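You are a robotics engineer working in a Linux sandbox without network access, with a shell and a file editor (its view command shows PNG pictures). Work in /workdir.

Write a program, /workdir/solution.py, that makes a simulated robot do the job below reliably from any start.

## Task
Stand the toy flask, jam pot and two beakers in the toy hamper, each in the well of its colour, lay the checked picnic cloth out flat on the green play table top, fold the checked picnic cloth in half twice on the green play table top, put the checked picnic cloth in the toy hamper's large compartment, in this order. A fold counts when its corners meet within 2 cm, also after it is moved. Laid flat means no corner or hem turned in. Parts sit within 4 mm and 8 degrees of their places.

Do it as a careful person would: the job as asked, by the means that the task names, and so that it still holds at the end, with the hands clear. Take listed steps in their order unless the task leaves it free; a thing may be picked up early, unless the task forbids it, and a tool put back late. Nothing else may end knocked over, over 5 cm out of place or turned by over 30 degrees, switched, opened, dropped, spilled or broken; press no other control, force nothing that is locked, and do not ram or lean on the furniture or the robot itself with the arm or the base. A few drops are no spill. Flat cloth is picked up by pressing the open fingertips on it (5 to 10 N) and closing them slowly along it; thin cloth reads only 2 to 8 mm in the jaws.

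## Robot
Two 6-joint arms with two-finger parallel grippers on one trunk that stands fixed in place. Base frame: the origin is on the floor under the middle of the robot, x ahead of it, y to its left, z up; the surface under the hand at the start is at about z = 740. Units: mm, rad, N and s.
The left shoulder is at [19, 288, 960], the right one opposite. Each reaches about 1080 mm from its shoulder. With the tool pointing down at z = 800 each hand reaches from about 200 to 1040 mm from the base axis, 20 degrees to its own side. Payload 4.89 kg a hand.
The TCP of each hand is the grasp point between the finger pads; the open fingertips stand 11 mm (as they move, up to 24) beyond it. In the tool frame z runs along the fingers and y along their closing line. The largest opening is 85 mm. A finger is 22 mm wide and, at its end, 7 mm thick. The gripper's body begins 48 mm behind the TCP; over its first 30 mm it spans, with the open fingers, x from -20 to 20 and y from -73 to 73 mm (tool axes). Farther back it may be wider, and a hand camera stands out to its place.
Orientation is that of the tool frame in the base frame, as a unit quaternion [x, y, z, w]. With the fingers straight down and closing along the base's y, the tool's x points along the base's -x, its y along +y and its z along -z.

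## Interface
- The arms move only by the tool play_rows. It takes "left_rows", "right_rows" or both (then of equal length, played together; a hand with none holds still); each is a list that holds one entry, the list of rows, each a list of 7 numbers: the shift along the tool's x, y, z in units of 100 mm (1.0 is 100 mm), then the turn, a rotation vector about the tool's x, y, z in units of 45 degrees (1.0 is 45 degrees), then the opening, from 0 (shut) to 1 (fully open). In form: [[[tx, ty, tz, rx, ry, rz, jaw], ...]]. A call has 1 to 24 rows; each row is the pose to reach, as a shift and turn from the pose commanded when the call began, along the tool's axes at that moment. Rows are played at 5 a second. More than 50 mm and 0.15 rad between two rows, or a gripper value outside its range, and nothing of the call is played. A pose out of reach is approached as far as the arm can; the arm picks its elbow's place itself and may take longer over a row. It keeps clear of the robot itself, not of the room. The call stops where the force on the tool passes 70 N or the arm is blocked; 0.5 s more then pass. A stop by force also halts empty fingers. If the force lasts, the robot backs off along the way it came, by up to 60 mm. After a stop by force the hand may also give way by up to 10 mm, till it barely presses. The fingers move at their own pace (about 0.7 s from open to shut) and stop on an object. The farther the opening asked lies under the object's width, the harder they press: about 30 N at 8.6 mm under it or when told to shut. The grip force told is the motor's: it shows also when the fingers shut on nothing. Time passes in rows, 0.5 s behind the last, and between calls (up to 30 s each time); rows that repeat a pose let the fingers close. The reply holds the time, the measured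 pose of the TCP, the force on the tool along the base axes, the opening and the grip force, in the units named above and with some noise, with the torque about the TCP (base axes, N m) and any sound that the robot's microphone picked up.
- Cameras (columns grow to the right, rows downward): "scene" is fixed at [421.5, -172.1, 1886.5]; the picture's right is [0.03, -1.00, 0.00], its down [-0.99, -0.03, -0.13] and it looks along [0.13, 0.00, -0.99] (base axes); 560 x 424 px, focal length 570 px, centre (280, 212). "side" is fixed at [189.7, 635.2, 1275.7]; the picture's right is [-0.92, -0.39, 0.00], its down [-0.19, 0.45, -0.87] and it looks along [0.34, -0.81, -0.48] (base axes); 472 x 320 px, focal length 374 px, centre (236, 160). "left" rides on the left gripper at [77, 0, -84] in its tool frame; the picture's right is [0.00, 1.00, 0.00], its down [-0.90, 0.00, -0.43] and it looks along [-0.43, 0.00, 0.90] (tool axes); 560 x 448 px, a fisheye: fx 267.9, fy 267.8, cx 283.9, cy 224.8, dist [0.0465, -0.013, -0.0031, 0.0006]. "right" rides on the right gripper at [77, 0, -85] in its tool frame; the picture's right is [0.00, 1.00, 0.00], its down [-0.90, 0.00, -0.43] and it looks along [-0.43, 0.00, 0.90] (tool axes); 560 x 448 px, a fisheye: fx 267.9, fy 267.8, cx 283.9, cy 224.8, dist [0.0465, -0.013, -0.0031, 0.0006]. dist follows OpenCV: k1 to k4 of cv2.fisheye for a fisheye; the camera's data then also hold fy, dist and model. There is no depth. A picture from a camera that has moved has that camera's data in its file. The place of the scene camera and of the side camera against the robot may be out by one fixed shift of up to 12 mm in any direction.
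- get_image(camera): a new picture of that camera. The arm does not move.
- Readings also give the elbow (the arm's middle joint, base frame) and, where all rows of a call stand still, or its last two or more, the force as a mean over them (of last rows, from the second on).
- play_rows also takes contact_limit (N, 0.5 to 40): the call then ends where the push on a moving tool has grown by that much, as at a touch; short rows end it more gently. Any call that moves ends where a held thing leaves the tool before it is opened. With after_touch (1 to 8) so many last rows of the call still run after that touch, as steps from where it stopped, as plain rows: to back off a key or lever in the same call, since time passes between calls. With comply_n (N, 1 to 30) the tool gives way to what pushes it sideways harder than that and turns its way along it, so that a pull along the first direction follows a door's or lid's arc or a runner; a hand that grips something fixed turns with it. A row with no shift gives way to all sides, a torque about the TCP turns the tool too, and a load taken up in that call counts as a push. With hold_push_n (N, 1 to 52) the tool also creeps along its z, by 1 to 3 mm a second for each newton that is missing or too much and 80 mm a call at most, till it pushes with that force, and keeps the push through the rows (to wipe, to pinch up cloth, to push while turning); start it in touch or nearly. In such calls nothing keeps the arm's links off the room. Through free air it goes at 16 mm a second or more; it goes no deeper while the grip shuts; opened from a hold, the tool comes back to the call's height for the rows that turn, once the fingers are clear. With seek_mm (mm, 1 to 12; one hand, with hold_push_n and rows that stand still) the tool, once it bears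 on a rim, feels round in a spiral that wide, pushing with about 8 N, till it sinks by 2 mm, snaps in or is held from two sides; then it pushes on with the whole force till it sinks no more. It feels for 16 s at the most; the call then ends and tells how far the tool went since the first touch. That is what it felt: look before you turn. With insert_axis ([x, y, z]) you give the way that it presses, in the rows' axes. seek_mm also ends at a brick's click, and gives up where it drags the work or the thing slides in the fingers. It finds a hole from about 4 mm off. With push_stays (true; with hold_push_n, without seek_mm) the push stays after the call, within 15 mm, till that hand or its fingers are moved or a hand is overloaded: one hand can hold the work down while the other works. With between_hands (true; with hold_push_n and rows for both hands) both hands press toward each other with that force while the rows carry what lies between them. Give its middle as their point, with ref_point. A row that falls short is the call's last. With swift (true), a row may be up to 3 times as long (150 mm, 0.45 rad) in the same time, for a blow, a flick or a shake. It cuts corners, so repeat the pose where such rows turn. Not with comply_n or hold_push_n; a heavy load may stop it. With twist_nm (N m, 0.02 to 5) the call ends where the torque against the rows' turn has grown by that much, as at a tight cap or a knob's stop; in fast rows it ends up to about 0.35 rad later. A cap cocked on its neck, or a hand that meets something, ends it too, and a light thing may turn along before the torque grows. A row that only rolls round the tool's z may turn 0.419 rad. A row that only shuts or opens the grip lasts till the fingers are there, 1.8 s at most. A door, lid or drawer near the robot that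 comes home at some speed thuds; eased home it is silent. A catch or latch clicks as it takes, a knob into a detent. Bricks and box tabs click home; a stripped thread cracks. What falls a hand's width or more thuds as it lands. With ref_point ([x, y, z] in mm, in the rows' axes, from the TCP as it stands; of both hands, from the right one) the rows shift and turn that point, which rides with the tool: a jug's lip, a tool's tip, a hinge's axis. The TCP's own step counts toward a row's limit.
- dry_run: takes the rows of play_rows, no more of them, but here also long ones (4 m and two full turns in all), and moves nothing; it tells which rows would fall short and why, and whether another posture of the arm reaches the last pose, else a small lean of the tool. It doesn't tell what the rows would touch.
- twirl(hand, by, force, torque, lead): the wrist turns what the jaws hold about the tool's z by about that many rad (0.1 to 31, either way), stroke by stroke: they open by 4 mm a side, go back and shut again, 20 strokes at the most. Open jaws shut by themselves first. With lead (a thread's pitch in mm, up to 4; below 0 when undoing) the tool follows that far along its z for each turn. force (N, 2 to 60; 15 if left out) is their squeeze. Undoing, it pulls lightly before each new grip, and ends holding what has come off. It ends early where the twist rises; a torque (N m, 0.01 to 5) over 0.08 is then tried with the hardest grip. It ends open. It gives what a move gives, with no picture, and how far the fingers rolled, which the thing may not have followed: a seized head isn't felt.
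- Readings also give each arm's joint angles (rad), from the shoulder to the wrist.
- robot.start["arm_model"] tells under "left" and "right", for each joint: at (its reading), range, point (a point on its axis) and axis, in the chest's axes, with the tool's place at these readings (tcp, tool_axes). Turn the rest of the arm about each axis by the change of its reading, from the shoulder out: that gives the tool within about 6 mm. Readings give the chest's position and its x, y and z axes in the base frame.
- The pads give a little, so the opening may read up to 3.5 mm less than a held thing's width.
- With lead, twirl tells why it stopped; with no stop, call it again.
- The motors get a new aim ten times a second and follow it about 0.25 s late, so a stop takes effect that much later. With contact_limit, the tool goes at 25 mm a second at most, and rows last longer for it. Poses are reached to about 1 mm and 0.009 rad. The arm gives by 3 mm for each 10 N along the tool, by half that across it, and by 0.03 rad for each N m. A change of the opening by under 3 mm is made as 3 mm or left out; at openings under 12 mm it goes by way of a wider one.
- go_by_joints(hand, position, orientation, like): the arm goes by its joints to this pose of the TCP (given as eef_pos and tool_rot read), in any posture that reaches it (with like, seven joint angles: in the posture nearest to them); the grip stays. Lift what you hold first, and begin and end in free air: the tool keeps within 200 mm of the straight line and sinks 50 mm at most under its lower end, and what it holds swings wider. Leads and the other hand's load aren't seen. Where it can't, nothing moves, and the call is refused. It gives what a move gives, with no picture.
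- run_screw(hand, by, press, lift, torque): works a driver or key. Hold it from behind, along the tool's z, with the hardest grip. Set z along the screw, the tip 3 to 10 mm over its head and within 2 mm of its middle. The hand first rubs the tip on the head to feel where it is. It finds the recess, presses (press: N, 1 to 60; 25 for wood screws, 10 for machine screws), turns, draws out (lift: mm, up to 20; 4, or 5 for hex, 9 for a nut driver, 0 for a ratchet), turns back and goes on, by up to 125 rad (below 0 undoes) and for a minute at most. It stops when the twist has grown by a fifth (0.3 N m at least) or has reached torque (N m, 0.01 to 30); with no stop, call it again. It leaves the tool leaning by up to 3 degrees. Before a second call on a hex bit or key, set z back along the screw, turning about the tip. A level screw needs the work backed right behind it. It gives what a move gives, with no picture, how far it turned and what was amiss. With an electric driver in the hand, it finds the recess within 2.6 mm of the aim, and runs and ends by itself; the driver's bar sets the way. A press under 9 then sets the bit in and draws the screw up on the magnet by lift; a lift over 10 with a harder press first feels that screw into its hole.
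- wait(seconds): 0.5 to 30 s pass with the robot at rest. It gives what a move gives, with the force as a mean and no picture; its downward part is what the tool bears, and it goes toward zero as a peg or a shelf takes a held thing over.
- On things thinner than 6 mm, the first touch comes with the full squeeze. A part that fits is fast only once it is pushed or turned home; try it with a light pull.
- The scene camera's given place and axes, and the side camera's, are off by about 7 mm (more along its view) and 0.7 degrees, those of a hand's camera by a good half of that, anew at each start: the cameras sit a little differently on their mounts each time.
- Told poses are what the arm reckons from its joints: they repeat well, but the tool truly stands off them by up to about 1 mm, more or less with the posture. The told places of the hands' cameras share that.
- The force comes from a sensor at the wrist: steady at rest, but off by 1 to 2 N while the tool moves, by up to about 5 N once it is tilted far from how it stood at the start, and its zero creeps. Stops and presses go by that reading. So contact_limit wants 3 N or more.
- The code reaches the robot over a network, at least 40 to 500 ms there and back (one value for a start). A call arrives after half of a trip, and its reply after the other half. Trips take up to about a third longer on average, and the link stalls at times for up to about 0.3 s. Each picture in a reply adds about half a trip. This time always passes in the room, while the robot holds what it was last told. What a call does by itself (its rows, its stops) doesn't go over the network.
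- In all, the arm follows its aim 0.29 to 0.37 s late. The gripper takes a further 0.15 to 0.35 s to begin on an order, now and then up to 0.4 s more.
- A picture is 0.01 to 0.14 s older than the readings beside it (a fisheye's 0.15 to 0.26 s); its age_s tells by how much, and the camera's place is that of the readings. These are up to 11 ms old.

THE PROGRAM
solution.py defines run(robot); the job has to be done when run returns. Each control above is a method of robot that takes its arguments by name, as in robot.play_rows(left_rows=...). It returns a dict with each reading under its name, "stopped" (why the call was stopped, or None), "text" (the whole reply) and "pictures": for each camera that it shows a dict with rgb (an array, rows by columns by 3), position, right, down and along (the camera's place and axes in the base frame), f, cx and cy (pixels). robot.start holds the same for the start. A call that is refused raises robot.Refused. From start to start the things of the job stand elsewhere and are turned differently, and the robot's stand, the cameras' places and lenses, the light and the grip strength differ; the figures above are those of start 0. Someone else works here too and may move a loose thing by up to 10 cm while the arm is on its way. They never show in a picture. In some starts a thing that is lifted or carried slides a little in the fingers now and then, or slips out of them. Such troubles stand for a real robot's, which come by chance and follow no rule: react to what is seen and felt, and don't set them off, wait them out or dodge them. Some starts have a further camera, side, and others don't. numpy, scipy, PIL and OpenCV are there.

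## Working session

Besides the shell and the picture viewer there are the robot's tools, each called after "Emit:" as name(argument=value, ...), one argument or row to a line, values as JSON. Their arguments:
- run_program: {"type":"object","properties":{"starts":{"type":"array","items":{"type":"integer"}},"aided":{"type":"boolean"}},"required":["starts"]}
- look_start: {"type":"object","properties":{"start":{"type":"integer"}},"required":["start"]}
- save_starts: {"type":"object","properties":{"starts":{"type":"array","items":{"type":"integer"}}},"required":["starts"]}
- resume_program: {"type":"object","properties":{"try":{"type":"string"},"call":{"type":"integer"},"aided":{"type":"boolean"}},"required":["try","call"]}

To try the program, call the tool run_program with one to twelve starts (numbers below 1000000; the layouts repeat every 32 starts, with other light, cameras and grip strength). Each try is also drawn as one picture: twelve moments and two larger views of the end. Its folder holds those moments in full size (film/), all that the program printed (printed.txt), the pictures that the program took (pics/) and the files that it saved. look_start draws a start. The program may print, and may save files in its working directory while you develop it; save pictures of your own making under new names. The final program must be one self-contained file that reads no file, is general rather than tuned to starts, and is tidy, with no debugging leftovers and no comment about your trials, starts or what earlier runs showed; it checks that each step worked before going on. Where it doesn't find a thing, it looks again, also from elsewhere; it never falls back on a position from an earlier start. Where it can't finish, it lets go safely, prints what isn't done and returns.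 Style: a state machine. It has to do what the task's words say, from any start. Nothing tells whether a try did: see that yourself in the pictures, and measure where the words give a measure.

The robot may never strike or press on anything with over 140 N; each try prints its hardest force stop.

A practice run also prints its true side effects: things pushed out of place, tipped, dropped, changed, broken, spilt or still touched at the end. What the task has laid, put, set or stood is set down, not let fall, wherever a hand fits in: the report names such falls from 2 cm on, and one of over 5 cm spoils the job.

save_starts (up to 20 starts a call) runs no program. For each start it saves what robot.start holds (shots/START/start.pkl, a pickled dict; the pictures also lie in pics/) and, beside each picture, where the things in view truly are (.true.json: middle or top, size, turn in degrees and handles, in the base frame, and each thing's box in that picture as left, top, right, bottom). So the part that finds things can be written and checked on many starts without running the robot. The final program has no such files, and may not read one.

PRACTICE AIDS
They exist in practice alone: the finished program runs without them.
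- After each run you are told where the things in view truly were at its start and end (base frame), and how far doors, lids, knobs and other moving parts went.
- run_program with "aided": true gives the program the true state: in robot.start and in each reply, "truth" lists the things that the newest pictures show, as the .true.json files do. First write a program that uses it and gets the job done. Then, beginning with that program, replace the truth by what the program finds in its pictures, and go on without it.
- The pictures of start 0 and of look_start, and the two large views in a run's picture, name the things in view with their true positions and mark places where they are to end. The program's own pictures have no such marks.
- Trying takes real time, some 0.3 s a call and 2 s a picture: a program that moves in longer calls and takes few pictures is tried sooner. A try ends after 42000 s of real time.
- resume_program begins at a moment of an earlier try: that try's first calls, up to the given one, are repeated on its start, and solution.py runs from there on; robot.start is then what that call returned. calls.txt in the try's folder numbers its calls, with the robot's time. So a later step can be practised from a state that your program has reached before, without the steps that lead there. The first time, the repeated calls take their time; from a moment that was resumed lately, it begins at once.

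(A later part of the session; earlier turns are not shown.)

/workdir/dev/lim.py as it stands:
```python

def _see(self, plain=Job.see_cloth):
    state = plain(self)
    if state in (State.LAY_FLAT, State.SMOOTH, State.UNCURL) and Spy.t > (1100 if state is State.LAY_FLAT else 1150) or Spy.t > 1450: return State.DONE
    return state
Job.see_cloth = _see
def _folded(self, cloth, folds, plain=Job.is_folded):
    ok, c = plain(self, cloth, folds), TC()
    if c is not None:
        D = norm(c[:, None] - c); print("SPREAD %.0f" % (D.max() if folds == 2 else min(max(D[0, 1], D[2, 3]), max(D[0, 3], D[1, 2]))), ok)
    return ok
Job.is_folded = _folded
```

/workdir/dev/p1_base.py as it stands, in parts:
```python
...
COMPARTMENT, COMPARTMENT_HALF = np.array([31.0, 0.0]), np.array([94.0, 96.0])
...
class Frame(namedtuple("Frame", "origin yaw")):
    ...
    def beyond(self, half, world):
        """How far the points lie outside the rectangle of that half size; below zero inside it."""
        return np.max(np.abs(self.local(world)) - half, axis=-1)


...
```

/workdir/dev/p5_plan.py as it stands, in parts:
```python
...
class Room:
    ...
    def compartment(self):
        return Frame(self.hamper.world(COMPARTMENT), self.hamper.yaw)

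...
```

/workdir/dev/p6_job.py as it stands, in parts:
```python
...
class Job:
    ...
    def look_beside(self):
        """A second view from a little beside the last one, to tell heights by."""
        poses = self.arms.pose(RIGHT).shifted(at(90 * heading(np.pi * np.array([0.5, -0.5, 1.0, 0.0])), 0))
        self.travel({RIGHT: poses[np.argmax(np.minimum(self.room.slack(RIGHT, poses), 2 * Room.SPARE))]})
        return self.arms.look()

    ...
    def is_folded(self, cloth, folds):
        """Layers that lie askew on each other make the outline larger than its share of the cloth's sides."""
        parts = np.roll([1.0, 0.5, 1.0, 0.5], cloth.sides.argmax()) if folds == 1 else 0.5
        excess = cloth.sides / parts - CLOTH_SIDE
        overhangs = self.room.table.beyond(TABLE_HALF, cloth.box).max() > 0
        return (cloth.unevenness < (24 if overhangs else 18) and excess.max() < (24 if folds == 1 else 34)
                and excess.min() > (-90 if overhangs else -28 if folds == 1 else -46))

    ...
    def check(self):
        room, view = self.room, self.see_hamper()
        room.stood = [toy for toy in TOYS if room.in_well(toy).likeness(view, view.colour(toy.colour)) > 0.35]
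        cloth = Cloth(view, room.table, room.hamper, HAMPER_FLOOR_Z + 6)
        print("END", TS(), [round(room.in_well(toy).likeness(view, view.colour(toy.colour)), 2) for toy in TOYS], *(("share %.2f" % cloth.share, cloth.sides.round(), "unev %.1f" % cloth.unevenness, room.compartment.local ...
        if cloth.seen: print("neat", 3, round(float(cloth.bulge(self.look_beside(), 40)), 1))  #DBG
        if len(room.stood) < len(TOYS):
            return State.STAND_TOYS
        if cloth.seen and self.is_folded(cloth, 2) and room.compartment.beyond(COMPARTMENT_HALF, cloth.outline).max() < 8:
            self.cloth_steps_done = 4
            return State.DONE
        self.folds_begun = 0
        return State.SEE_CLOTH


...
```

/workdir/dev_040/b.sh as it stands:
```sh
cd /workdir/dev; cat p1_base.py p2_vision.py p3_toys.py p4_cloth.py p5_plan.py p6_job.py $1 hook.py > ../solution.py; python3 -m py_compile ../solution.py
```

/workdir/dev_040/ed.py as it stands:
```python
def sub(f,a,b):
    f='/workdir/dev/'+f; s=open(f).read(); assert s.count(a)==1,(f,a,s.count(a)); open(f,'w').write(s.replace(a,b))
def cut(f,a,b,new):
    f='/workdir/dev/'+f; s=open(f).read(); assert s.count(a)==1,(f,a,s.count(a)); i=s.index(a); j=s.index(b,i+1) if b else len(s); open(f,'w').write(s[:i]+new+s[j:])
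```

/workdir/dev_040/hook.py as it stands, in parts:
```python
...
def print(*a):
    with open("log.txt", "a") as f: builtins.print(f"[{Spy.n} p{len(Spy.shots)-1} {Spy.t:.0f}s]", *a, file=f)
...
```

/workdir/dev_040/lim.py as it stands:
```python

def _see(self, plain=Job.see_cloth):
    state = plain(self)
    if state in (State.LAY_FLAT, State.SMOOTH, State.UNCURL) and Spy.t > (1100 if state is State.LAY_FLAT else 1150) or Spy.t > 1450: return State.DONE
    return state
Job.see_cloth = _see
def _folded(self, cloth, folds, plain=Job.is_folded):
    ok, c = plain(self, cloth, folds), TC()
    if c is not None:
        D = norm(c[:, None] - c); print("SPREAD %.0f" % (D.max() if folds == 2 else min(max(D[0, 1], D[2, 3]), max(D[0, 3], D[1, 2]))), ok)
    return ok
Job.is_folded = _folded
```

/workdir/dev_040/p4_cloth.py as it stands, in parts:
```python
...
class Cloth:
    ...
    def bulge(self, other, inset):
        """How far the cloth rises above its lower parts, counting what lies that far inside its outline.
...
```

```bash
cd /workdir/dev; cat f1.py pk.py lz.py; cat p2_vision.py
```

```text
# folded cloth: outline vs true offsets: python3 f1.py runs
import sys,re,glob,numpy as np
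rows={1:[],2:[]}
for r in sys.argv[1:]:
  for f in sorted(glob.glob(f'/workdir/runs/{r}_start*/log.txt')):
    s=f.split('start')[1].split('/')[0]; st=0
    for l in open(f):
        w=l.split('] ',1)[-1].split(); C=np.array(re.findall(r'(-?\d+),(-?\d+),(-?\d+)',l),int)
        if not w: continue
        if w[0]=='plan': st=1
        if w[0]=='down' and st==-2: st=2
        if w[0]=='up': st=-2
        if w[0]=='SEE' and st>0 and len(C)==4 and 'unev' in l:
            sd=np.array(re.search(r'\[([^\]]*)\] unev',l)[1].split(),float); D=np.linalg.norm(C[:,None,:2]-C[:,:2],axis=-1)
            pairs=min((((0,1),(2,3)),((0,3),(1,2))),key=lambda p:D[p[0]]+D[p[1]])
            off=[tuple(int(x) for x in (C[a]-C[b])[:2]) for a,b in pairs]
            rows[st].append((max(D[p] for p in pairs) if st==1 else D.max(),f"{r}:{s}:{l.split()[1]} {np.sort(sd).astype(int)} u{w[-1]} T{re.search(r'top (\S+)',l)[1]} z{C[:,2].max()}"+(f" {off}".replace(' ','') if st==1 else ''))); st=0
for k in rows:
    print('fold',k)
    for d,t in sorted(rows[k]): print('%3d'%d,t)
# pack: corner offsets (bottom..top order unknown) at each moment: python3 pk.py runs
import sys,re,glob,numpy as np
for r in sys.argv[1:]:
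  for f in sorted(glob.glob(f'/workdir/runs/{r}_start*/log.txt')):
    s=f.split('start')[1].split('/')[0]; st=None; pre=None
    for l in open(f):
        w=l.split('] ',1)[-1].split(); C=np.array(re.findall(r'(-?\d+),(-?\d+),(-?\d+)',l),int)
        if not w: continue
        if w[0]=='==': st=w[1] if w[1]!='CHECK' else st
        if len(C)!=4: continue
        if w[0]=='SEE': pre=C
        if st=='PACK' and w[0] in('under','shut','down','END'):
            if w[0]=='under': o=np.argsort(C[:,2]); print(f'\n{r}:{s} {l.split()[1]}',end='')
            m=np.median(C[:,:2],axis=0).round(); print(' |',w[0][0],' '.join('%d,%d,%d'%(*(c[:2]-m),c[2]) for c in C[o]),end='')
print()
# very compact cloth log: python3 lz.py run starts...
import sys,re
for s in sys.argv[2:]:
    print('\n---',s,end='')
    for l in open(f'/workdir/runs/{sys.argv[1]}_start{s}/log.txt'):
        m=re.match(r'\[(\d+) p(-?\d+) (\d+)s\] +(.*)',l)
        if not m: continue
        n,p,t,r=m.groups(); w=r.split()
        if not w: continue
        C=re.findall(r'(-?\d+),(-?\d+),(-?\d+)',r)
        if w[0]=='SEE':
            k=re.search(r'open (\S+) top (\S+)',r); sd=re.search(r'\[(.*)\] unev (\S+)',r)
            o=(k[1][1:]+'^'+k[2]) if k else re.search(r'share (\S+)|$',r)[1] or '-'
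            if sd and 'share' in r and float(re.search(r'share (\S+)',r)[1])>.84: o+=' %d u%.0f'%(min(map(float,sd[1].split())),float(sd[2]))+(' z%d'%max(int(c[2]) for c in C) if C else '')
            print(f' >p{p} {o}',end='')
        elif w[0]=='CHOSE':
            k=re.search(r'\[(.*)\] d (\d+) merit \S+ cost (\S+) swing \S+ lead (\S+) out \[(.*?)\]',r)
            print(f'\n{t}s LAY',''.join(x+'/'+y+' ' for x,y in re.findall(r"\('?(.)'?, \d+, ([\d.]+)\)",k[1])),f'c{k[3]} @{k[4]} o[{k[5]}]',end='')
        elif w[0]=='pinched': print(' w'+'/'.join(re.findall(r"\('.', ([\d.]+),",r)),end='')
        elif w[0]=='stretched': print(' str'+w[2]+('' if w[1]=='True' else '!'),end='')
        elif w[0]=='pulled': print(' P'+''.join(re.findall(r"[\d\-?]",r.split(']')[0]))+('E' if r.split(']')[1].split()[2]!='0' else '')+(':'+r.split(']')[1].split()[1] if r.split(']')[1].split()[1]!='16' else ''),end='')
        elif w[0]=='plan': print(f'\n{t}s FOLD1 c{w[2]} @{w[6]}',end='')
        elif w[0] in('under','shut','down','up'): print(('\n   ' if w[0]=='under' else ' |'),w[0],'p'+p,re.sub(r' open \S+ top ',' ^',r[len(w[0]):]).replace('[50.4, 50.4]','').strip(),end='')
        elif w[0]=='SPREAD': print(' S'+w[1]+('' if w[2]=='True' else 'x'),end='')
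        elif w[0]=='swept': print(' U'+w[1]+':'+w[2],end='')
        elif w[0]=='neat': print(' b'+w[2],end='')
        elif w[0]=='slide': print(' sl',end='')
        elif w[0]=='While': print(' !!',r.split(': ',1)[1][:70].strip(),end='')
        elif w[0] in('END','CRASH','Not'): print('\n'+t+'s',r.strip()[:150],end='')
print()

# ---------------------------------------------------------------------------------------- pictures

TABLE_CHROMA = np.array([-0.20, -0.14])
OWN_FINGERS = np.array([(0, 448), (70, 328), (125, 322), (165, 266), (206, 266), (206, 335), (188, 355), (215, 392),
                        (353, 392), (380, 355), (362, 335), (362, 266), (403, 266), (443, 322), (498, 328), (560, 440),
                        (560, 448)], np.int32)


def pick(layer, pixels, blend=cv2.INTER_LINEAR):
    """The layer's values at a row or a grid of pixels."""
    if not pixels.size:
        return np.zeros(pixels.shape[:-1] + layer.shape[2:])
    values = cv2.remap(np.asarray(layer, np.float32), pixels.reshape(len(pixels), -1, 2).astype(np.float32), None, blend)
    return values.reshape(pixels.shape[:-1] + layer.shape[2:])


class View:
    """One picture with its camera. Colours are judged against the table's green, which shows the cast."""

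    def __init__(self, picture, mount_error):
        self.picture = picture
        self.fisheye = picture.get("model") == "fisheye"
        self.focal = np.array([picture["f"], picture.get("fy", picture["f"])])
        self.middle = np.array([picture["cx"], picture["cy"]]) - 0.5
        self.remount(mount_error)
        self.rgb = np.asarray(picture["rgb"], np.float32)
        self.log = np.log(cv2.GaussianBlur(self.rgb, (0, 0), 0.7) + 4)
        red, blue = self.log[..., 0] - self.log[..., 1], self.log[..., 2] - self.log[..., 1]
        self.green = (red + blue < -0.17) & (red < -0.02) & (blue < -0.02)
        cast = [np.median(c[self.green]) for c in (red, blue)] - TABLE_CHROMA if self.green.sum() > 2000 else (0, 0)
        self.red, self.blue = red - np.float32(cast[0]), blue - np.float32(cast[1])
        self.white = ramp(self.red + self.blue, -0.22, -0.12) * ramp(-np.hypot(self.red, self.blue), -0.36, -0.24)
        self.clear = np.ones(red.shape, np.float32)
        if self.fisheye:
            self.clear = cv2.circle(0 * self.clear, tuple(int(c) for c in self.middle), 290, 1, -1)
            cv2.fillPoly(self.clear, [OWN_FINGERS], 0)

    def remount(self, error):
        """Corrects the camera's told place by a shift and a turn in its own axes."""
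        axes = np.column_stack([self.picture[name] for name in ("right", "down", "along")])
        self.position = np.asarray(self.picture["position"]) + axes @ error[:3]
        self.axes = axes @ turn(error[3:])

    def bend(self, angle):
        return np.polyval([*self.picture["dist"][::-1], 1.0], angle ** 2)

    def project(self, points):
        seen = (np.asarray(points, float) - self.position) @ self.axes
        if not self.fisheye:
            return self.middle + self.focal * seen[..., :2] / np.maximum(seen[..., 2:], 1.0)
        angle = np.arctan2(norm(seen[..., :2]), seen[..., 2])
        return self.middle + self.focal * unit(seen[..., :2]) * (angle * self.bend(np.minimum(angle, 1.4)))[..., None]

    def on_level(self, pixels, z):
        """The points at height z that the pixels show."""
        flat = (np.asarray(pixels, float) - self.middle) / self.focal
        if self.fisheye:
            angle = norm(flat)
            for _ in range(6):
                angle = norm(flat) / self.bend(angle)
            flat = unit(flat) * np.tan(np.minimum(angle, 1.5))[..., None]
        rays = at(flat, 1.0) @ self.axes.T
        return self.position + rays * ((z - self.position[2]) / np.minimum(rays[..., 2:], -1e-3))

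    def sample(self, layers, points):
        """The values of the picture's layers at a grid of points."""
        pixels = self.project(points)
        return [pick(layer, pixels) for layer in layers]

    def colour(self, name):
        """How surely, from 0 to 1, each pixel has the named colour."""
        red, blue = self.red, self.blue
        if name == "blue":
            return ramp(blue - red, 0.25, 0.55) * ramp(-red, 0.05, 0.15) * ramp(blue, 0.0, 0.15)
        if name == "yellow":
            return ramp(-blue, 0.33, 0.55) * ramp(red, -0.08, 0.0)
        if name == "purple":
            return ramp(blue, 0.1, 0.3) * ramp(red, -0.02, 0.06) * ramp(blue - red, 0.0, 0.08)
        if name == "straw":
            return ramp(red, -0.08, -0.02) * ramp(red, 0.35, 0.25) * ramp(-blue, 0.07, 0.14) * ramp(-blue, 0.6, 0.45)
        if name == "pink":
            return ramp(red, 0.05, 0.25) * ramp(blue - 0.22 * red, -0.02, 0.04) * ramp(red - blue, -0.04, 0.04)
        return ramp(red, 0.25, 0.45) * ramp(0.22 * red - np.abs(blue), -0.02, 0.04)


class Map:
    """A grid of points on a level; rows run along the frame's x and columns along its y."""

    def __init__(self, frame, half, pitch, z=TABLE_Z):
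        self.frame, self.half, self.pitch = frame, np.asarray(half, float), pitch
        x, y = (np.arange(-h, h + pitch / 2, pitch) for h in self.half)
        self.points = at(frame.world(np.stack(np.meshgrid(x, y, indexing="ij"), axis=-1)), z)

    def world(self, cells):
        return self.frame.world(np.asarray(cells, float) * self.pitch - self.half)

    def cells(self, points):
        return (self.frame.local(points) + self.half) / self.pitch


def find_rectangle(votes, grid, half, turns):
    """The frame of the rectangle of that size that gathers the most votes on the grid, or None."""
    size = tuple(int(2 * length / grid.pitch) | 1 for length in half[::-1])
    middle = tuple((np.array(votes.shape[::-1]) - 1) / 2)
    best = (0.2, None)
    for degrees in turns:
        turned = cv2.warpAffine(votes, cv2.getRotationMatrix2D(middle, -degrees, 1), votes.shape[::-1])
        scores = cv2.GaussianBlur(cv2.blur(turned, size, borderType=cv2.BORDER_CONSTANT), (0, 0), 1.5)
        _, score, _, cell = cv2.minMaxLoc(scores)
        if score > best[0]:
            frame = Frame(grid.world(middle[::-1]), grid.frame.yaw + np.radians(degrees))
            best = (score, Frame(frame.world((np.array(cell) - middle)[::-1] * grid.pitch), frame.yaw))
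    return best[1]


def find_table(views):
    """The frame in the middle of the green table top, or None."""
    grid = Map(Frame(np.array([750.0, 0.0]), 0.0), (750, 1100), 5.0)
    green, clear = np.max([view.sample([view.green * view.clear, view.clear], grid.points) for view in views], axis=0)
    return find_rectangle(2 * green - clear, grid, TABLE_HALF, np.arange(-30, 31, 1.0))


def find_near_edge(view, table):
    """The table's frame, set so that its near edge is where the view shows it."""
    grid = Map(Frame(table.world((-TABLE_HALF[0], table.local(view.position)[1])), table.yaw), (18, 240), 1.0)
    green, clear = view.sample([view.green, view.clear], grid.points)
    crisp = np.flatnonzero((green[:5].max(axis=0) < 0.5) & (green[-5:].min(axis=0) > 0.5) & (clear.min(axis=0) > 0.5))
    if len(crisp) < 100 or np.ptp(crisp) < 200:
        return table
    edge = grid.world(np.column_stack([np.sum(1 - green[:, crisp], axis=0) - 0.5, crisp]))
    along, point = cv2.fitLine(edge.astype(np.float32), cv2.DIST_HUBER, 0, 0.01, 0.01).reshape(2, 2).astype(float)
    seen = Frame(point, table.yaw + wrap(2 * (bearing(along) - table.yaw) - np.pi) / 2)
    return Frame(seen.world((TABLE_HALF[0], -table.local(point)[1])), seen.yaw)
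```

```bash
cd /workdir/dev; python3 - <<'E'
from ed import *
sub('p6_job.py','''        if cloth.seen: print("neat", 3, round(float(cloth.bulge(self.look_beside(), 40)), 1))  #DBG
''','')
sub('p6_job.py','''        if cloth.seen and self.is_folded(cloth, 2) and room.compartment.beyond(COMPARTMENT_HALF, cloth.outline).max() < 8:
''','''        inside = cloth.seen and room.compartment.beyond(COMPARTMENT_HALF, cloth.outline).max() < 8
        if inside and self.is_folded(cloth, 2) and cloth.bulge(self.look_beside(), 40) < 10:
''')
E
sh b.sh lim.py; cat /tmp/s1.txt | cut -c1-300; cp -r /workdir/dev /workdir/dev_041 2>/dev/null
```

```text
14 [ 650 -167] kite as flat half quarter packed 504s cpu39 [0. 9.] costs 1.2@119 4.0@0 9.0@-180 2.7@0 []
```

Emit:
run_program(
  starts=[142,143,88,98,62,64,67,48,108,105,69,100],
  aided=true,
)

```text
start 142: the program ran to its end; ended at 1271 s after 528 calls; force stops 0; side effects: none; picture: runs/041_start142/film.png
truly, at the start (base frame, mm): toy flask middle [778.0, -351.0, 781.0], turned -124.0 degrees; toy beaker middle [708.0, -382.0, 765.0], turned 151.0 degrees; toy beaker middle [571.0, -341.0, 765.0], turned -112.0 degrees; toy jam pot middle [662.0, -319.0, 764.0], turned -85.0 degrees; checked picnic cloth middle [654.0, -569.0, 761.0], its own corners [[583.0, -607.0, 741.0], [551.0, -518.0, 741.0], [624.0, -523.0, 744.0], [755.0, -648.0, 743.0]], 27% lying open; green play table top top [725.0, -435.0, 740.0], turned 90.0 degrees; toy hamper's large compartment top [682.0, -167.0, 744.0], turned 90.0 degrees; toy hamper middle [650.0, -167.0, 755.0], turned -90.0 degrees
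truly, at the end (base frame, mm): toy flask middle [553.0, -96.0, 785.0], turned -119.0 degrees; toy beaker middle [553.0, -144.0, 769.0], turned 146.0 degrees; toy beaker middle [553.0, -190.0, 769.0], turned -111.0 degrees; toy jam pot middle [553.0, -239.0, 768.0], turned -85.0 degrees; checked picnic cloth middle [681.0, -170.0, 747.0], its own corners [[751.0, -242.0, 746.0], [743.0, -242.0, 748.0], [747.0, -238.0, 749.0], [756.0, -236.0, 748.0]], 26% lying open; green play table top top [725.0, -435.0, 740.0], turned 90.0 degrees; toy hamper's large compartment top [682.0, -167.0, 744.0], turned 90.0 degrees; small yellow t-shirt middle [577.0, 320.0, 762.0], its own corners (two of the hem, then the upper outer ends) [[526.0, 297.0, 743.0], [581.0, 326.0, 742.0], [609.0, 258.0, 741.0], [533.0, 435.0, 741.0]], the middle of its top edge [622.0, 355.0, 742.0], 22% lying open; toy hamper middle [650.0, -167.0, 755.0], turned -90.0 degrees; folded teal t-shirt middle [550.0, 726.0, 771.0], turned -89.0 degrees; folded purple t-shirt middle [560.0, 730.0, 750.0], turned -91.0 degrees

start 143: the program ran to its end; ended at 1152 s after 434 calls; force stops 0; side effects: none; picture: runs/041_start143/film.png
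truly, at the start (base frame, mm): toy flask middle [779.0, -179.0, 781.0], turned 133.0 degrees; toy beaker middle [973.0, -121.0, 765.0], turned 107.0 degrees; toy beaker middle [943.0, -181.0, 765.0], turned -150.0 degrees; toy jam pot middle [870.0, -194.0, 764.0], turned -39.0 degrees; checked picnic cloth middle [833.0, -321.0, 759.0], its own corners [[747.0, -332.0, 741.0], [777.0, -233.0, 741.0], [808.0, -249.0, 763.0], [948.0, -388.0, 743.0]], 30% lying open; green play table top top [925.0, -235.0, 740.0], turned 90.0 degrees; toy hamper's large compartment top [881.0, 33.0, 744.0], turned 90.0 degrees; toy hamper middle [850.0, 33.0, 755.0], turned -90.0 degrees
truly, at the end (base frame, mm): toy flask middle [752.0, 105.0, 785.0], turned 136.0 degrees; toy beaker middle [753.0, 56.0, 769.0], turned 169.0 degrees; toy beaker middle [752.0, 8.0, 769.0], turned -97.0 degrees; toy jam pot middle [752.0, -39.0, 768.0], turned -29.0 degrees; checked picnic cloth middle [771.0, -287.0, 750.0], its own corners [[713.0, -120.0, 748.0], [775.0, -317.0, 742.0], [745.0, -399.0, 752.0], [816.0, -355.0, 743.0]], 35% lying open; green play table top top [925.0, -235.0, 740.0], turned 90.0 degrees; toy hamper's large compartment top [881.0, 33.0, 744.0], turned 90.0 degrees; small yellow t-shirt middle [777.0, 520.0, 762.0], its own corners (two of the hem, then the upper outer ends) [[726.0, 497.0, 743.0], [781.0, 526.0, 742.0], [809.0, 458.0, 741.0], [733.0, 635.0, 741.0]], the middle of its top edge [822.0, 555.0, 742.0], 22% lying open

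start 88: the program ran to its end; ended at 1136 s after 507 calls; force stops 0; side effects: none; picture: runs/041_start88/film.png
truly, at the start (base frame, mm): toy flask middle [355.0, -281.0, 781.0], turned -99.0 degrees; toy beaker middle [559.0, -306.0, 765.0], turned -76.0 degrees; toy beaker middle [471.0, -333.0, 765.0], turned -63.0 degrees; toy jam pot middle [665.0, -337.0, 764.0], turned 173.0 degrees; checked picnic cloth middle [465.0, -483.0, 762.0], its own corners [[388.0, -485.0, 741.0], [413.0, -385.0, 741.0], [447.0, -454.0, 755.0], [470.0, -567.0, 741.0]], 21% lying open; green play table top top [575.0, -385.0, 740.0], turned 90.0 degrees; toy hamper's large compartment top [531.0, -117.0, 744.0], turned 90.0 degrees; toy hamper middle [500.0, -117.0, 755.0], turned -90.0 degrees
truly, at the end (base frame, mm): toy flask middle [403.0, -45.0, 785.0], turned -101.0 degrees; toy beaker middle [403.0, -93.0, 769.0], turned -79.0 degrees; toy beaker middle [404.0, -141.0, 769.0], turned -64.0 degrees; toy jam pot middle [405.0, -189.0, 768.0], turned 176.0 degrees; checked picnic cloth middle [547.0, -406.0, 742.0], its own corners [[663.0, -233.0, 741.0], [682.0, -486.0, 741.0], [427.0, -577.0, 741.0], [406.0, -355.0, 741.0]], 88% lying open; green play table top top [575.0, -385.0, 740.0], turned 90.0 degrees; toy hamper's large compartment top [532.0, -115.0, 744.0], turned 91.0 degrees; small yellow t-shirt middle [427.0, 370.0, 762.0], its own corners (two of the hem, then the upper outer ends) [[376.0, 347.0, 743.0], [431.0, 376.0, 742.0], [459.0, 308.0, 741.0], [383.0, 485.0, 741.0]], the middle of its top edge [472.0, 405.0, 742.0], 22% lying open; toy hamper middle [500.0, -116.0, 755.0], turned -89.0 degrees; folded purple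 t-shirt middle [410.0, 779.0, 750.0], turned -91.0 degrees

start 98: the program ran to its end; ended at 1115 s after 468 calls; force stops 0; side effects: none; picture: runs/041_start98/film.png
truly, at the start (base frame, mm): toy flask middle [683.0, -126.0, 781.0], turned 132.0 degrees; toy beaker middle [592.0, -89.0, 765.0], turned 163.0 degrees; toy beaker middle [381.0, -66.0, 765.0], turned 7.0 degrees; toy jam pot middle [479.0, -95.0, 764.0], turned 16.0 degrees; checked picnic cloth middle [496.0, -244.0, 761.0], its own corners [[431.0, -256.0, 741.0], [406.0, -186.0, 741.0], [459.0, -204.0, 774.0], [534.0, -340.0, 741.0]], 20% lying open; green play table top top [575.0, -185.0, 740.0], turned 90.0 degrees; toy hamper's large compartment top [531.0, 83.0, 744.0], turned 90.0 degrees; toy hamper middle [500.0, 83.0, 755.0], turned -90.0 degrees
truly, at the end (base frame, mm): toy flask middle [402.0, 155.0, 785.0], turned 131.0 degrees; toy beaker middle [403.0, 107.0, 769.0], turned 165.0 degrees; toy beaker middle [403.0, 59.0, 769.0], turned 4.0 degrees; toy jam pot middle [403.0, 11.0, 768.0], turned 10.0 degrees; checked picnic cloth middle [462.0, -97.0, 753.0], its own corners [[516.0, -186.0, 743.0], [552.0, -144.0, 741.0], [549.0, -133.0, 741.0], [418.0, -85.0, 794.0]], 23% lying open; green play table top top [575.0, -185.0, 740.0], turned 90.0 degrees; toy hamper's large compartment top [532.0, 83.0, 744.0], turned 90.0 degrees; small yellow t-shirt middle [426.0, 570.0, 762.0], its own corners (two of the hem, then the upper outer ends) [[376.0, 547.0, 743.0], [431.0, 576.0, 742.0], [459.0, 508.0, 741.0], [383.0, 685.0, 741.0]], the middle of its top edge [472.0, 605.0, 742.0], 22% lying open; toy hamper middle [500.0, 83.0, 755.0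], turned -90.0 degrees

start 62: the program ran to its end; ended at 877 s after 359 calls; force stops 0; side effects: none; picture: runs/041_start62/film.png
truly, at the start (base frame, mm): toy flask middle [469.0, -226.0, 781.0], turned -65.0 degrees; toy beaker middle [624.0, -231.0, 765.0], turned 148.0 degrees; toy beaker middle [553.0, -190.0, 765.0], turned 81.0 degrees; toy jam pot middle [724.0, -240.0, 764.0], turned -108.0 degrees; checked picnic cloth middle [539.0, -430.0, 761.0], its own corners [[464.0, -455.0, 741.0], [431.0, -377.0, 741.0], [480.0, -404.0, 782.0], [643.0, -490.0, 742.0]], 22% lying open; green play table top top [675.0, -285.0, 740.0], turned 90.0 degrees; toy hamper's large compartment top [632.0, -17.0, 744.0], turned 90.0 degrees; toy hamper middle [600.0, -17.0, 755.0], turned -90.0 degrees
truly, at the end (base frame, mm): toy flask middle [503.0, 54.0, 785.0], turned -69.0 degrees; toy beaker middle [504.0, 5.0, 769.0], turned 150.0 degrees; toy beaker middle [505.0, -42.0, 769.0], turned 77.0 degrees; toy jam pot middle [504.0, -90.0, 768.0], turned -114.0 degrees; checked picnic cloth middle [633.0, -11.0, 747.0], its own corners [[704.0, -71.0, 747.0], [708.0, -73.0, 746.0], [709.0, -78.0, 745.0], [699.0, -77.0, 749.0]], 26% lying open; green play table top top [675.0, -285.0, 740.0], turned 90.0 degrees; toy hamper's large compartment top [633.0, -18.0, 744.0], turned 90.0 degrees; small yellow t-shirt middle [527.0, 470.0, 762.0], its own corners (two of the hem, then the upper outer ends) [[476.0, 447.0, 743.0], [531.0, 476.0, 742.0], [559.0, 408.0, 741.0], [483.0, 585.0, 741.0]], the middle of its top edge [572.0, 505.0, 742.0], 22% lying open

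start 64: the program ran to its end; ended at 1159 s after 448 calls; force stops 0; side effects: none; picture: runs/041_start64/film.png
truly, at the start (base frame, mm): toy flask middle [512.0, -102.0, 781.0], turned -81.0 degrees; toy beaker middle [659.0, -127.0, 765.0], turned -69.0 degrees; toy beaker middle [632.0, -62.0, 765.0], turned 62.0 degrees; toy jam pot middle [704.0, -63.0, 764.0], turned 19.0 degrees; checked picnic cloth middle [604.0, -351.0, 759.0], its own corners [[525.0, -363.0, 743.0], [530.0, -272.0, 741.0], [571.0, -286.0, 742.0], [663.0, -477.0, 743.0]], 23% lying open; green play table top top [675.0, -185.0, 740.0], turned 90.0 degrees; toy hamper's large compartment top [631.0, 83.0, 744.0], turned 90.0 degrees; toy hamper middle [600.0, 83.0, 755.0], turned -90.0 degrees
truly, at the end (base frame, mm): toy flask middle [504.0, 155.0, 785.0], turned -83.0 degrees; toy beaker middle [504.0, 106.0, 769.0], turned -74.0 degrees; toy beaker middle [503.0, 58.0, 769.0], turned 64.0 degrees; toy jam pot middle [503.0, 11.0, 768.0], turned -7.0 degrees; checked picnic cloth middle [632.0, -227.0, 742.0], its own corners [[712.0, -77.0, 743.0], [731.0, -341.0, 742.0], [495.0, -383.0, 741.0], [480.0, -94.0, 749.0]], 89% lying open; green play table top top [675.0, -185.0, 740.0], turned 90.0 degrees; toy hamper's large compartment top [632.0, 82.0, 744.0], turned 90.0 degrees; small yellow t-shirt middle [526.0, 570.0, 762.0], its own corners (two of the hem, then the upper outer ends) [[476.0, 547.0, 743.0], [531.0, 576.0, 742.0], [559.0, 508.0, 741.0], [483.0, 685.0, 741.0]], the middle of its top edge [572.0, 605.0, 742.0], 22% lying open

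start 67: the program ran to its end; ended at 1231 s after 499 calls; force stops 0; side effects: none; picture: runs/041_start67/film.png
truly, at the start (base frame, mm): toy flask middle [626.0, -174.0, 781.0], turned 164.0 degrees; toy beaker middle [710.0, -153.0, 765.0], turned -79.0 degrees; toy beaker middle [575.0, -113.0, 765.0], turned -176.0 degrees; toy jam pot middle [821.0, -181.0, 764.0], turned 168.0 degrees; checked picnic cloth middle [565.0, -357.0, 761.0], its own corners [[498.0, -358.0, 741.0], [512.0, -273.0, 741.0], [529.0, -314.0, 751.0], [642.0, -467.0, 759.0]], 22% lying open; green play table top top [725.0, -235.0, 740.0], turned 90.0 degrees; toy hamper's large compartment top [681.0, 33.0, 744.0], turned 90.0 degrees; toy hamper middle [650.0, 33.0, 755.0], turned -90.0 degrees
truly, at the end (base frame, mm): toy flask middle [554.0, 105.0, 785.0], turned 162.0 degrees; toy beaker middle [553.0, 57.0, 769.0], turned -77.0 degrees; toy beaker middle [553.0, 9.0, 769.0], turned -174.0 degrees; toy jam pot middle [553.0, -39.0, 768.0], turned 171.0 degrees; checked picnic cloth middle [692.0, -236.0, 744.0], its own corners [[753.0, -319.0, 747.0], [764.0, -283.0, 741.0], [768.0, -295.0, 741.0], [752.0, -313.0, 741.0]], 26% lying open; green play table top top [725.0, -235.0, 740.0], turned 90.0 degrees; toy hamper's large compartment top [682.0, 33.0, 744.0], turned 90.0 degrees; small yellow t-shirt middle [576.0, 520.0, 762.0], its own corners (two of the hem, then the upper outer ends) [[526.0, 497.0, 743.0], [581.0, 526.0, 742.0], [609.0, 458.0, 741.0], [533.0, 635.0, 741.0]], the middle of its top edge [622.0, 555.0, 742.0], 22% lying open

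start 48: the program ran to its end; ended at 1135 s after 464 calls; force stops 0; side effects: none; picture: runs/041_start48/film.png
truly, at the start (base frame, mm): toy flask middle [713.0, -103.0, 781.0], turned -72.0 degrees; toy beaker middle [567.0, -72.0, 765.0], turned 79.0 degrees; toy beaker middle [788.0, -72.0, 765.0], turned 84.0 degrees; toy jam pot middle [626.0, -75.0, 764.0], turned 60.0 degrees; checked picnic cloth middle [577.0, -288.0, 760.0], its own corners [[510.0, -315.0, 741.0], [488.0, -227.0, 741.0], [527.0, -230.0, 741.0], [663.0, -340.0, 741.0]], 21% lying open; green play table top top [725.0, -185.0, 740.0], turned 90.0 degrees; toy hamper's large compartment top [681.0, 83.0, 744.0], turned 90.0 degrees; toy hamper middle [650.0, 83.0, 755.0], turned -90.0 degrees
truly, at the end (base frame, mm): toy flask middle [552.0, 156.0, 785.0], turned -77.0 degrees; toy beaker middle [553.0, 107.0, 769.0], turned 77.0 degrees; toy beaker middle [553.0, 59.0, 769.0], turned 79.0 degrees; toy jam pot middle [552.0, 11.0, 768.0], turned 12.0 degrees; checked picnic cloth middle [589.0, -195.0, 754.0], its own corners [[613.0, -230.0, 740.0], [661.0, -233.0, 741.0], [517.0, -81.0, 742.0], [534.0, -136.0, 741.0]], 26% lying open; green play table top top [725.0, -185.0, 740.0], turned 90.0 degrees; toy hamper's large compartment top [681.0, 83.0, 744.0], turned 90.0 degrees; small yellow t-shirt middle [577.0, 570.0, 762.0], its own corners (two of the hem, then the upper outer ends) [[526.0, 547.0, 743.0], [581.0, 576.0, 742.0], [609.0, 508.0, 741.0], [533.0, 685.0, 741.0]], the middle of its top edge [622.0, 605.0, 742.0], 22% lying open

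start 108: the program ran to its end; ended at 1165 s after 452 calls; force stops 0; side effects: none; picture: runs/041_start108/film.png
truly, at the start (base frame, mm): toy flask middle [558.0, -242.0, 781.0], turned 27.0 degrees; toy beaker middle [898.0, -214.0, 765.0], turned 152.0 degrees; toy beaker middle [836.0, -203.0, 765.0], turned -69.0 degrees; toy jam pot middle [698.0, -206.0, 764.0], turned -159.0 degrees; checked picnic cloth middle [706.0, -433.0, 760.0], its own corners [[630.0, -442.0, 741.0], [640.0, -353.0, 741.0], [670.0, -359.0, 742.0], [726.0, -537.0, 741.0]], 23% lying open; green play table top top [775.0, -285.0, 740.0], turned 90.0 degrees; toy hamper's large compartment top [732.0, -17.0, 744.0], turned 90.0 degrees; toy hamper middle [700.0, -17.0, 755.0], turned -90.0 degrees
truly, at the end (base frame, mm): toy flask middle [602.0, 55.0, 785.0], turned 27.0 degrees; toy beaker middle [603.0, 7.0, 769.0], turned 116.0 degrees; toy beaker middle [603.0, -41.0, 769.0], turned -64.0 degrees; toy jam pot middle [603.0, -88.0, 768.0], turned -155.0 degrees; checked picnic cloth middle [682.0, -280.0, 742.0], its own corners [[544.0, -428.0, 745.0], [824.0, -423.0, 741.0], [820.0, -136.0, 745.0], [549.0, -143.0, 754.0]], 96% lying open; green play table top top [775.0, -285.0, 740.0], turned 90.0 degrees; toy hamper's large compartment top [731.0, -17.0, 744.0], turned 90.0 degrees; small yellow t-shirt middle [627.0, 470.0, 762.0], its own corners (two of the hem, then the upper outer ends) [[576.0, 447.0, 743.0], [631.0, 476.0, 742.0], [659.0, 408.0, 741.0], [583.0, 585.0, 741.0]], the middle of its top edge [672.0, 505.0, 742.0], 22% lying open

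start 105: the program ran to its end; ended at 568 s after 251 calls; force stops 0; side effects: none; picture: runs/041_start105/film.png
truly, at the start (base frame, mm): toy flask middle [670.0, -88.0, 781.0], turned -102.0 degrees; toy beaker middle [586.0, -127.0, 765.0], turned -43.0 degrees; toy beaker middle [732.0, -94.0, 765.0], turned -129.0 degrees; toy jam pot middle [867.0, -138.0, 764.0], turned 53.0 degrees; checked picnic cloth middle [725.0, -345.0, 762.0], its own corners [[641.0, -361.0, 741.0], [627.0, -273.0, 741.0], [698.0, -295.0, 741.0], [808.0, -406.0, 741.0]], 25% lying open; green play table top top [775.0, -185.0, 740.0], turned 90.0 degrees; toy hamper's large compartment top [731.0, 83.0, 744.0], turned 90.0 degrees; toy hamper middle [700.0, 83.0, 755.0], turned -90.0 degrees
truly, at the end (base frame, mm): toy flask middle [602.0, 151.0, 785.0], turned -144.0 degrees; toy beaker middle [602.0, 104.0, 769.0], turned -39.0 degrees; toy beaker middle [603.0, 55.0, 769.0], turned -134.0 degrees; toy jam pot middle [604.0, 7.0, 768.0], turned 64.0 degrees; checked picnic cloth middle [736.0, 79.0, 747.0], its own corners [[801.0, 12.0, 756.0], [801.0, 4.0, 745.0], [806.0, 6.0, 746.0], [806.0, 13.0, 749.0]], 25% lying open; green play table top top [775.0, -185.0, 740.0], turned 90.0 degrees; toy hamper's large compartment top [731.0, 81.0, 744.0], turned 91.0 degrees; small yellow t-shirt middle [627.0, 570.0, 762.0], its own corners (two of the hem, then the upper outer ends) [[576.0, 547.0, 743.0], [631.0, 576.0, 742.0], [659.0, 508.0, 741.0], [583.0, 685.0, 741.0]], the middle of its top edge [672.0, 605.0, 742.0], 22% lying open

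start 69: the program ran to its end; ended at 1129 s after 426 calls; force stops 0; side effects: none; picture: runs/041_start69/film.png
truly, at the start (base frame, mm): toy flask middle [610.0, -220.0, 781.0], turned 97.0 degrees; toy beaker middle [679.0, -183.0, 765.0], turned -143.0 degrees; toy beaker middle [774.0, -210.0, 765.0], turned -156.0 degrees; toy jam pot middle [841.0, -168.0, 764.0], turned -29.0 degrees; checked picnic cloth middle [818.0, -364.0, 762.0], its own corners [[751.0, -401.0, 741.0], [728.0, -313.0, 741.0], [784.0, -341.0, 744.0], [866.0, -443.0, 741.0]], 21% lying open; green play table top top [825.0, -285.0, 740.0], turned 90.0 degrees; toy hamper's large compartment top [782.0, -17.0, 744.0], turned 90.0 degrees; toy hamper middle [750.0, -17.0, 755.0], turned -90.0 degrees
truly, at the end (base frame, mm): toy flask middle [652.0, 55.0, 785.0], turned 99.0 degrees; toy beaker middle [653.0, 7.0, 769.0], turned -143.0 degrees; toy beaker middle [653.0, -41.0, 769.0], turned -152.0 degrees; toy jam pot middle [652.0, -90.0, 768.0], turned -25.0 degrees; checked picnic cloth middle [732.0, -290.0, 746.0], its own corners [[703.0, -428.0, 754.0], [651.0, -163.0, 741.0], [818.0, -146.0, 741.0], [849.0, -420.0, 742.0]], 67% lying open; green play table top top [825.0, -285.0, 740.0], turned 90.0 degrees; toy hamper's large compartment top [781.0, -17.0, 744.0], turned 90.0 degrees; small yellow t-shirt middle [677.0, 470.0, 762.0], its own corners (two of the hem, then the upper outer ends) [[626.0, 447.0, 743.0], [681.0, 476.0, 742.0], [709.0, 408.0, 741.0], [633.0, 585.0, 741.0]], the middle of its top edge [722.0, 505.0, 742.0], 22% lying open

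start 100: the program ran to its end; ended at 779 s after 297 calls; force stops 0; side effects: none; picture: runs/041_start100/film.png
truly, at the start (base frame, mm): toy flask middle [645.0, -123.0, 781.0], turned 75.0 degrees; toy beaker middle [862.0, -76.0, 765.0], turned -175.0 degrees; toy beaker middle [986.0, -96.0, 765.0], turned 81.0 degrees; toy jam pot middle [737.0, -74.0, 764.0], turned 153.0 degrees; checked picnic cloth middle [786.0, -278.0, 763.0], its own corners [[710.0, -275.0, 741.0], [727.0, -185.0, 741.0], [747.0, -226.0, 749.0], [875.0, -387.0, 748.0]], 23% lying open; green play table top top [875.0, -185.0, 740.0], turned 90.0 degrees; toy hamper's large compartment top [831.0, 83.0, 744.0], turned 90.0 degrees; toy hamper middle [800.0, 83.0, 755.0], turned -90.0 degrees
truly, at the end (base frame, mm): toy flask middle [700.0, 158.0, 785.0], turned 70.0 degrees; toy beaker middle [702.0, 109.0, 769.0], turned -175.0 degrees; toy beaker middle [703.0, 61.0, 769.0], turned 130.0 degrees; toy jam pot middle [703.0, 13.0, 768.0], turned 151.0 degrees; checked picnic cloth middle [830.0, 77.0, 747.0], its own corners [[887.0, -2.0, 747.0], [900.0, 9.0, 745.0], [902.0, 11.0, 749.0], [894.0, 0.0, 746.0]], 27% lying open; green play table top top [875.0, -185.0, 740.0], turned 90.0 degrees; toy hamper's large compartment top [830.0, 88.0, 744.0], turned 91.0 degrees; small yellow t-shirt middle [727.0, 570.0, 762.0], its own corners (two of the hem, then the upper outer ends) [[676.0, 547.0, 743.0], [731.0, 576.0, 742.0], [759.0, 508.0, 741.0], [683.0, 685.0, 741.0]], the middle of its top edge [772.0, 605.0, 742.0], 22% lying open
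```

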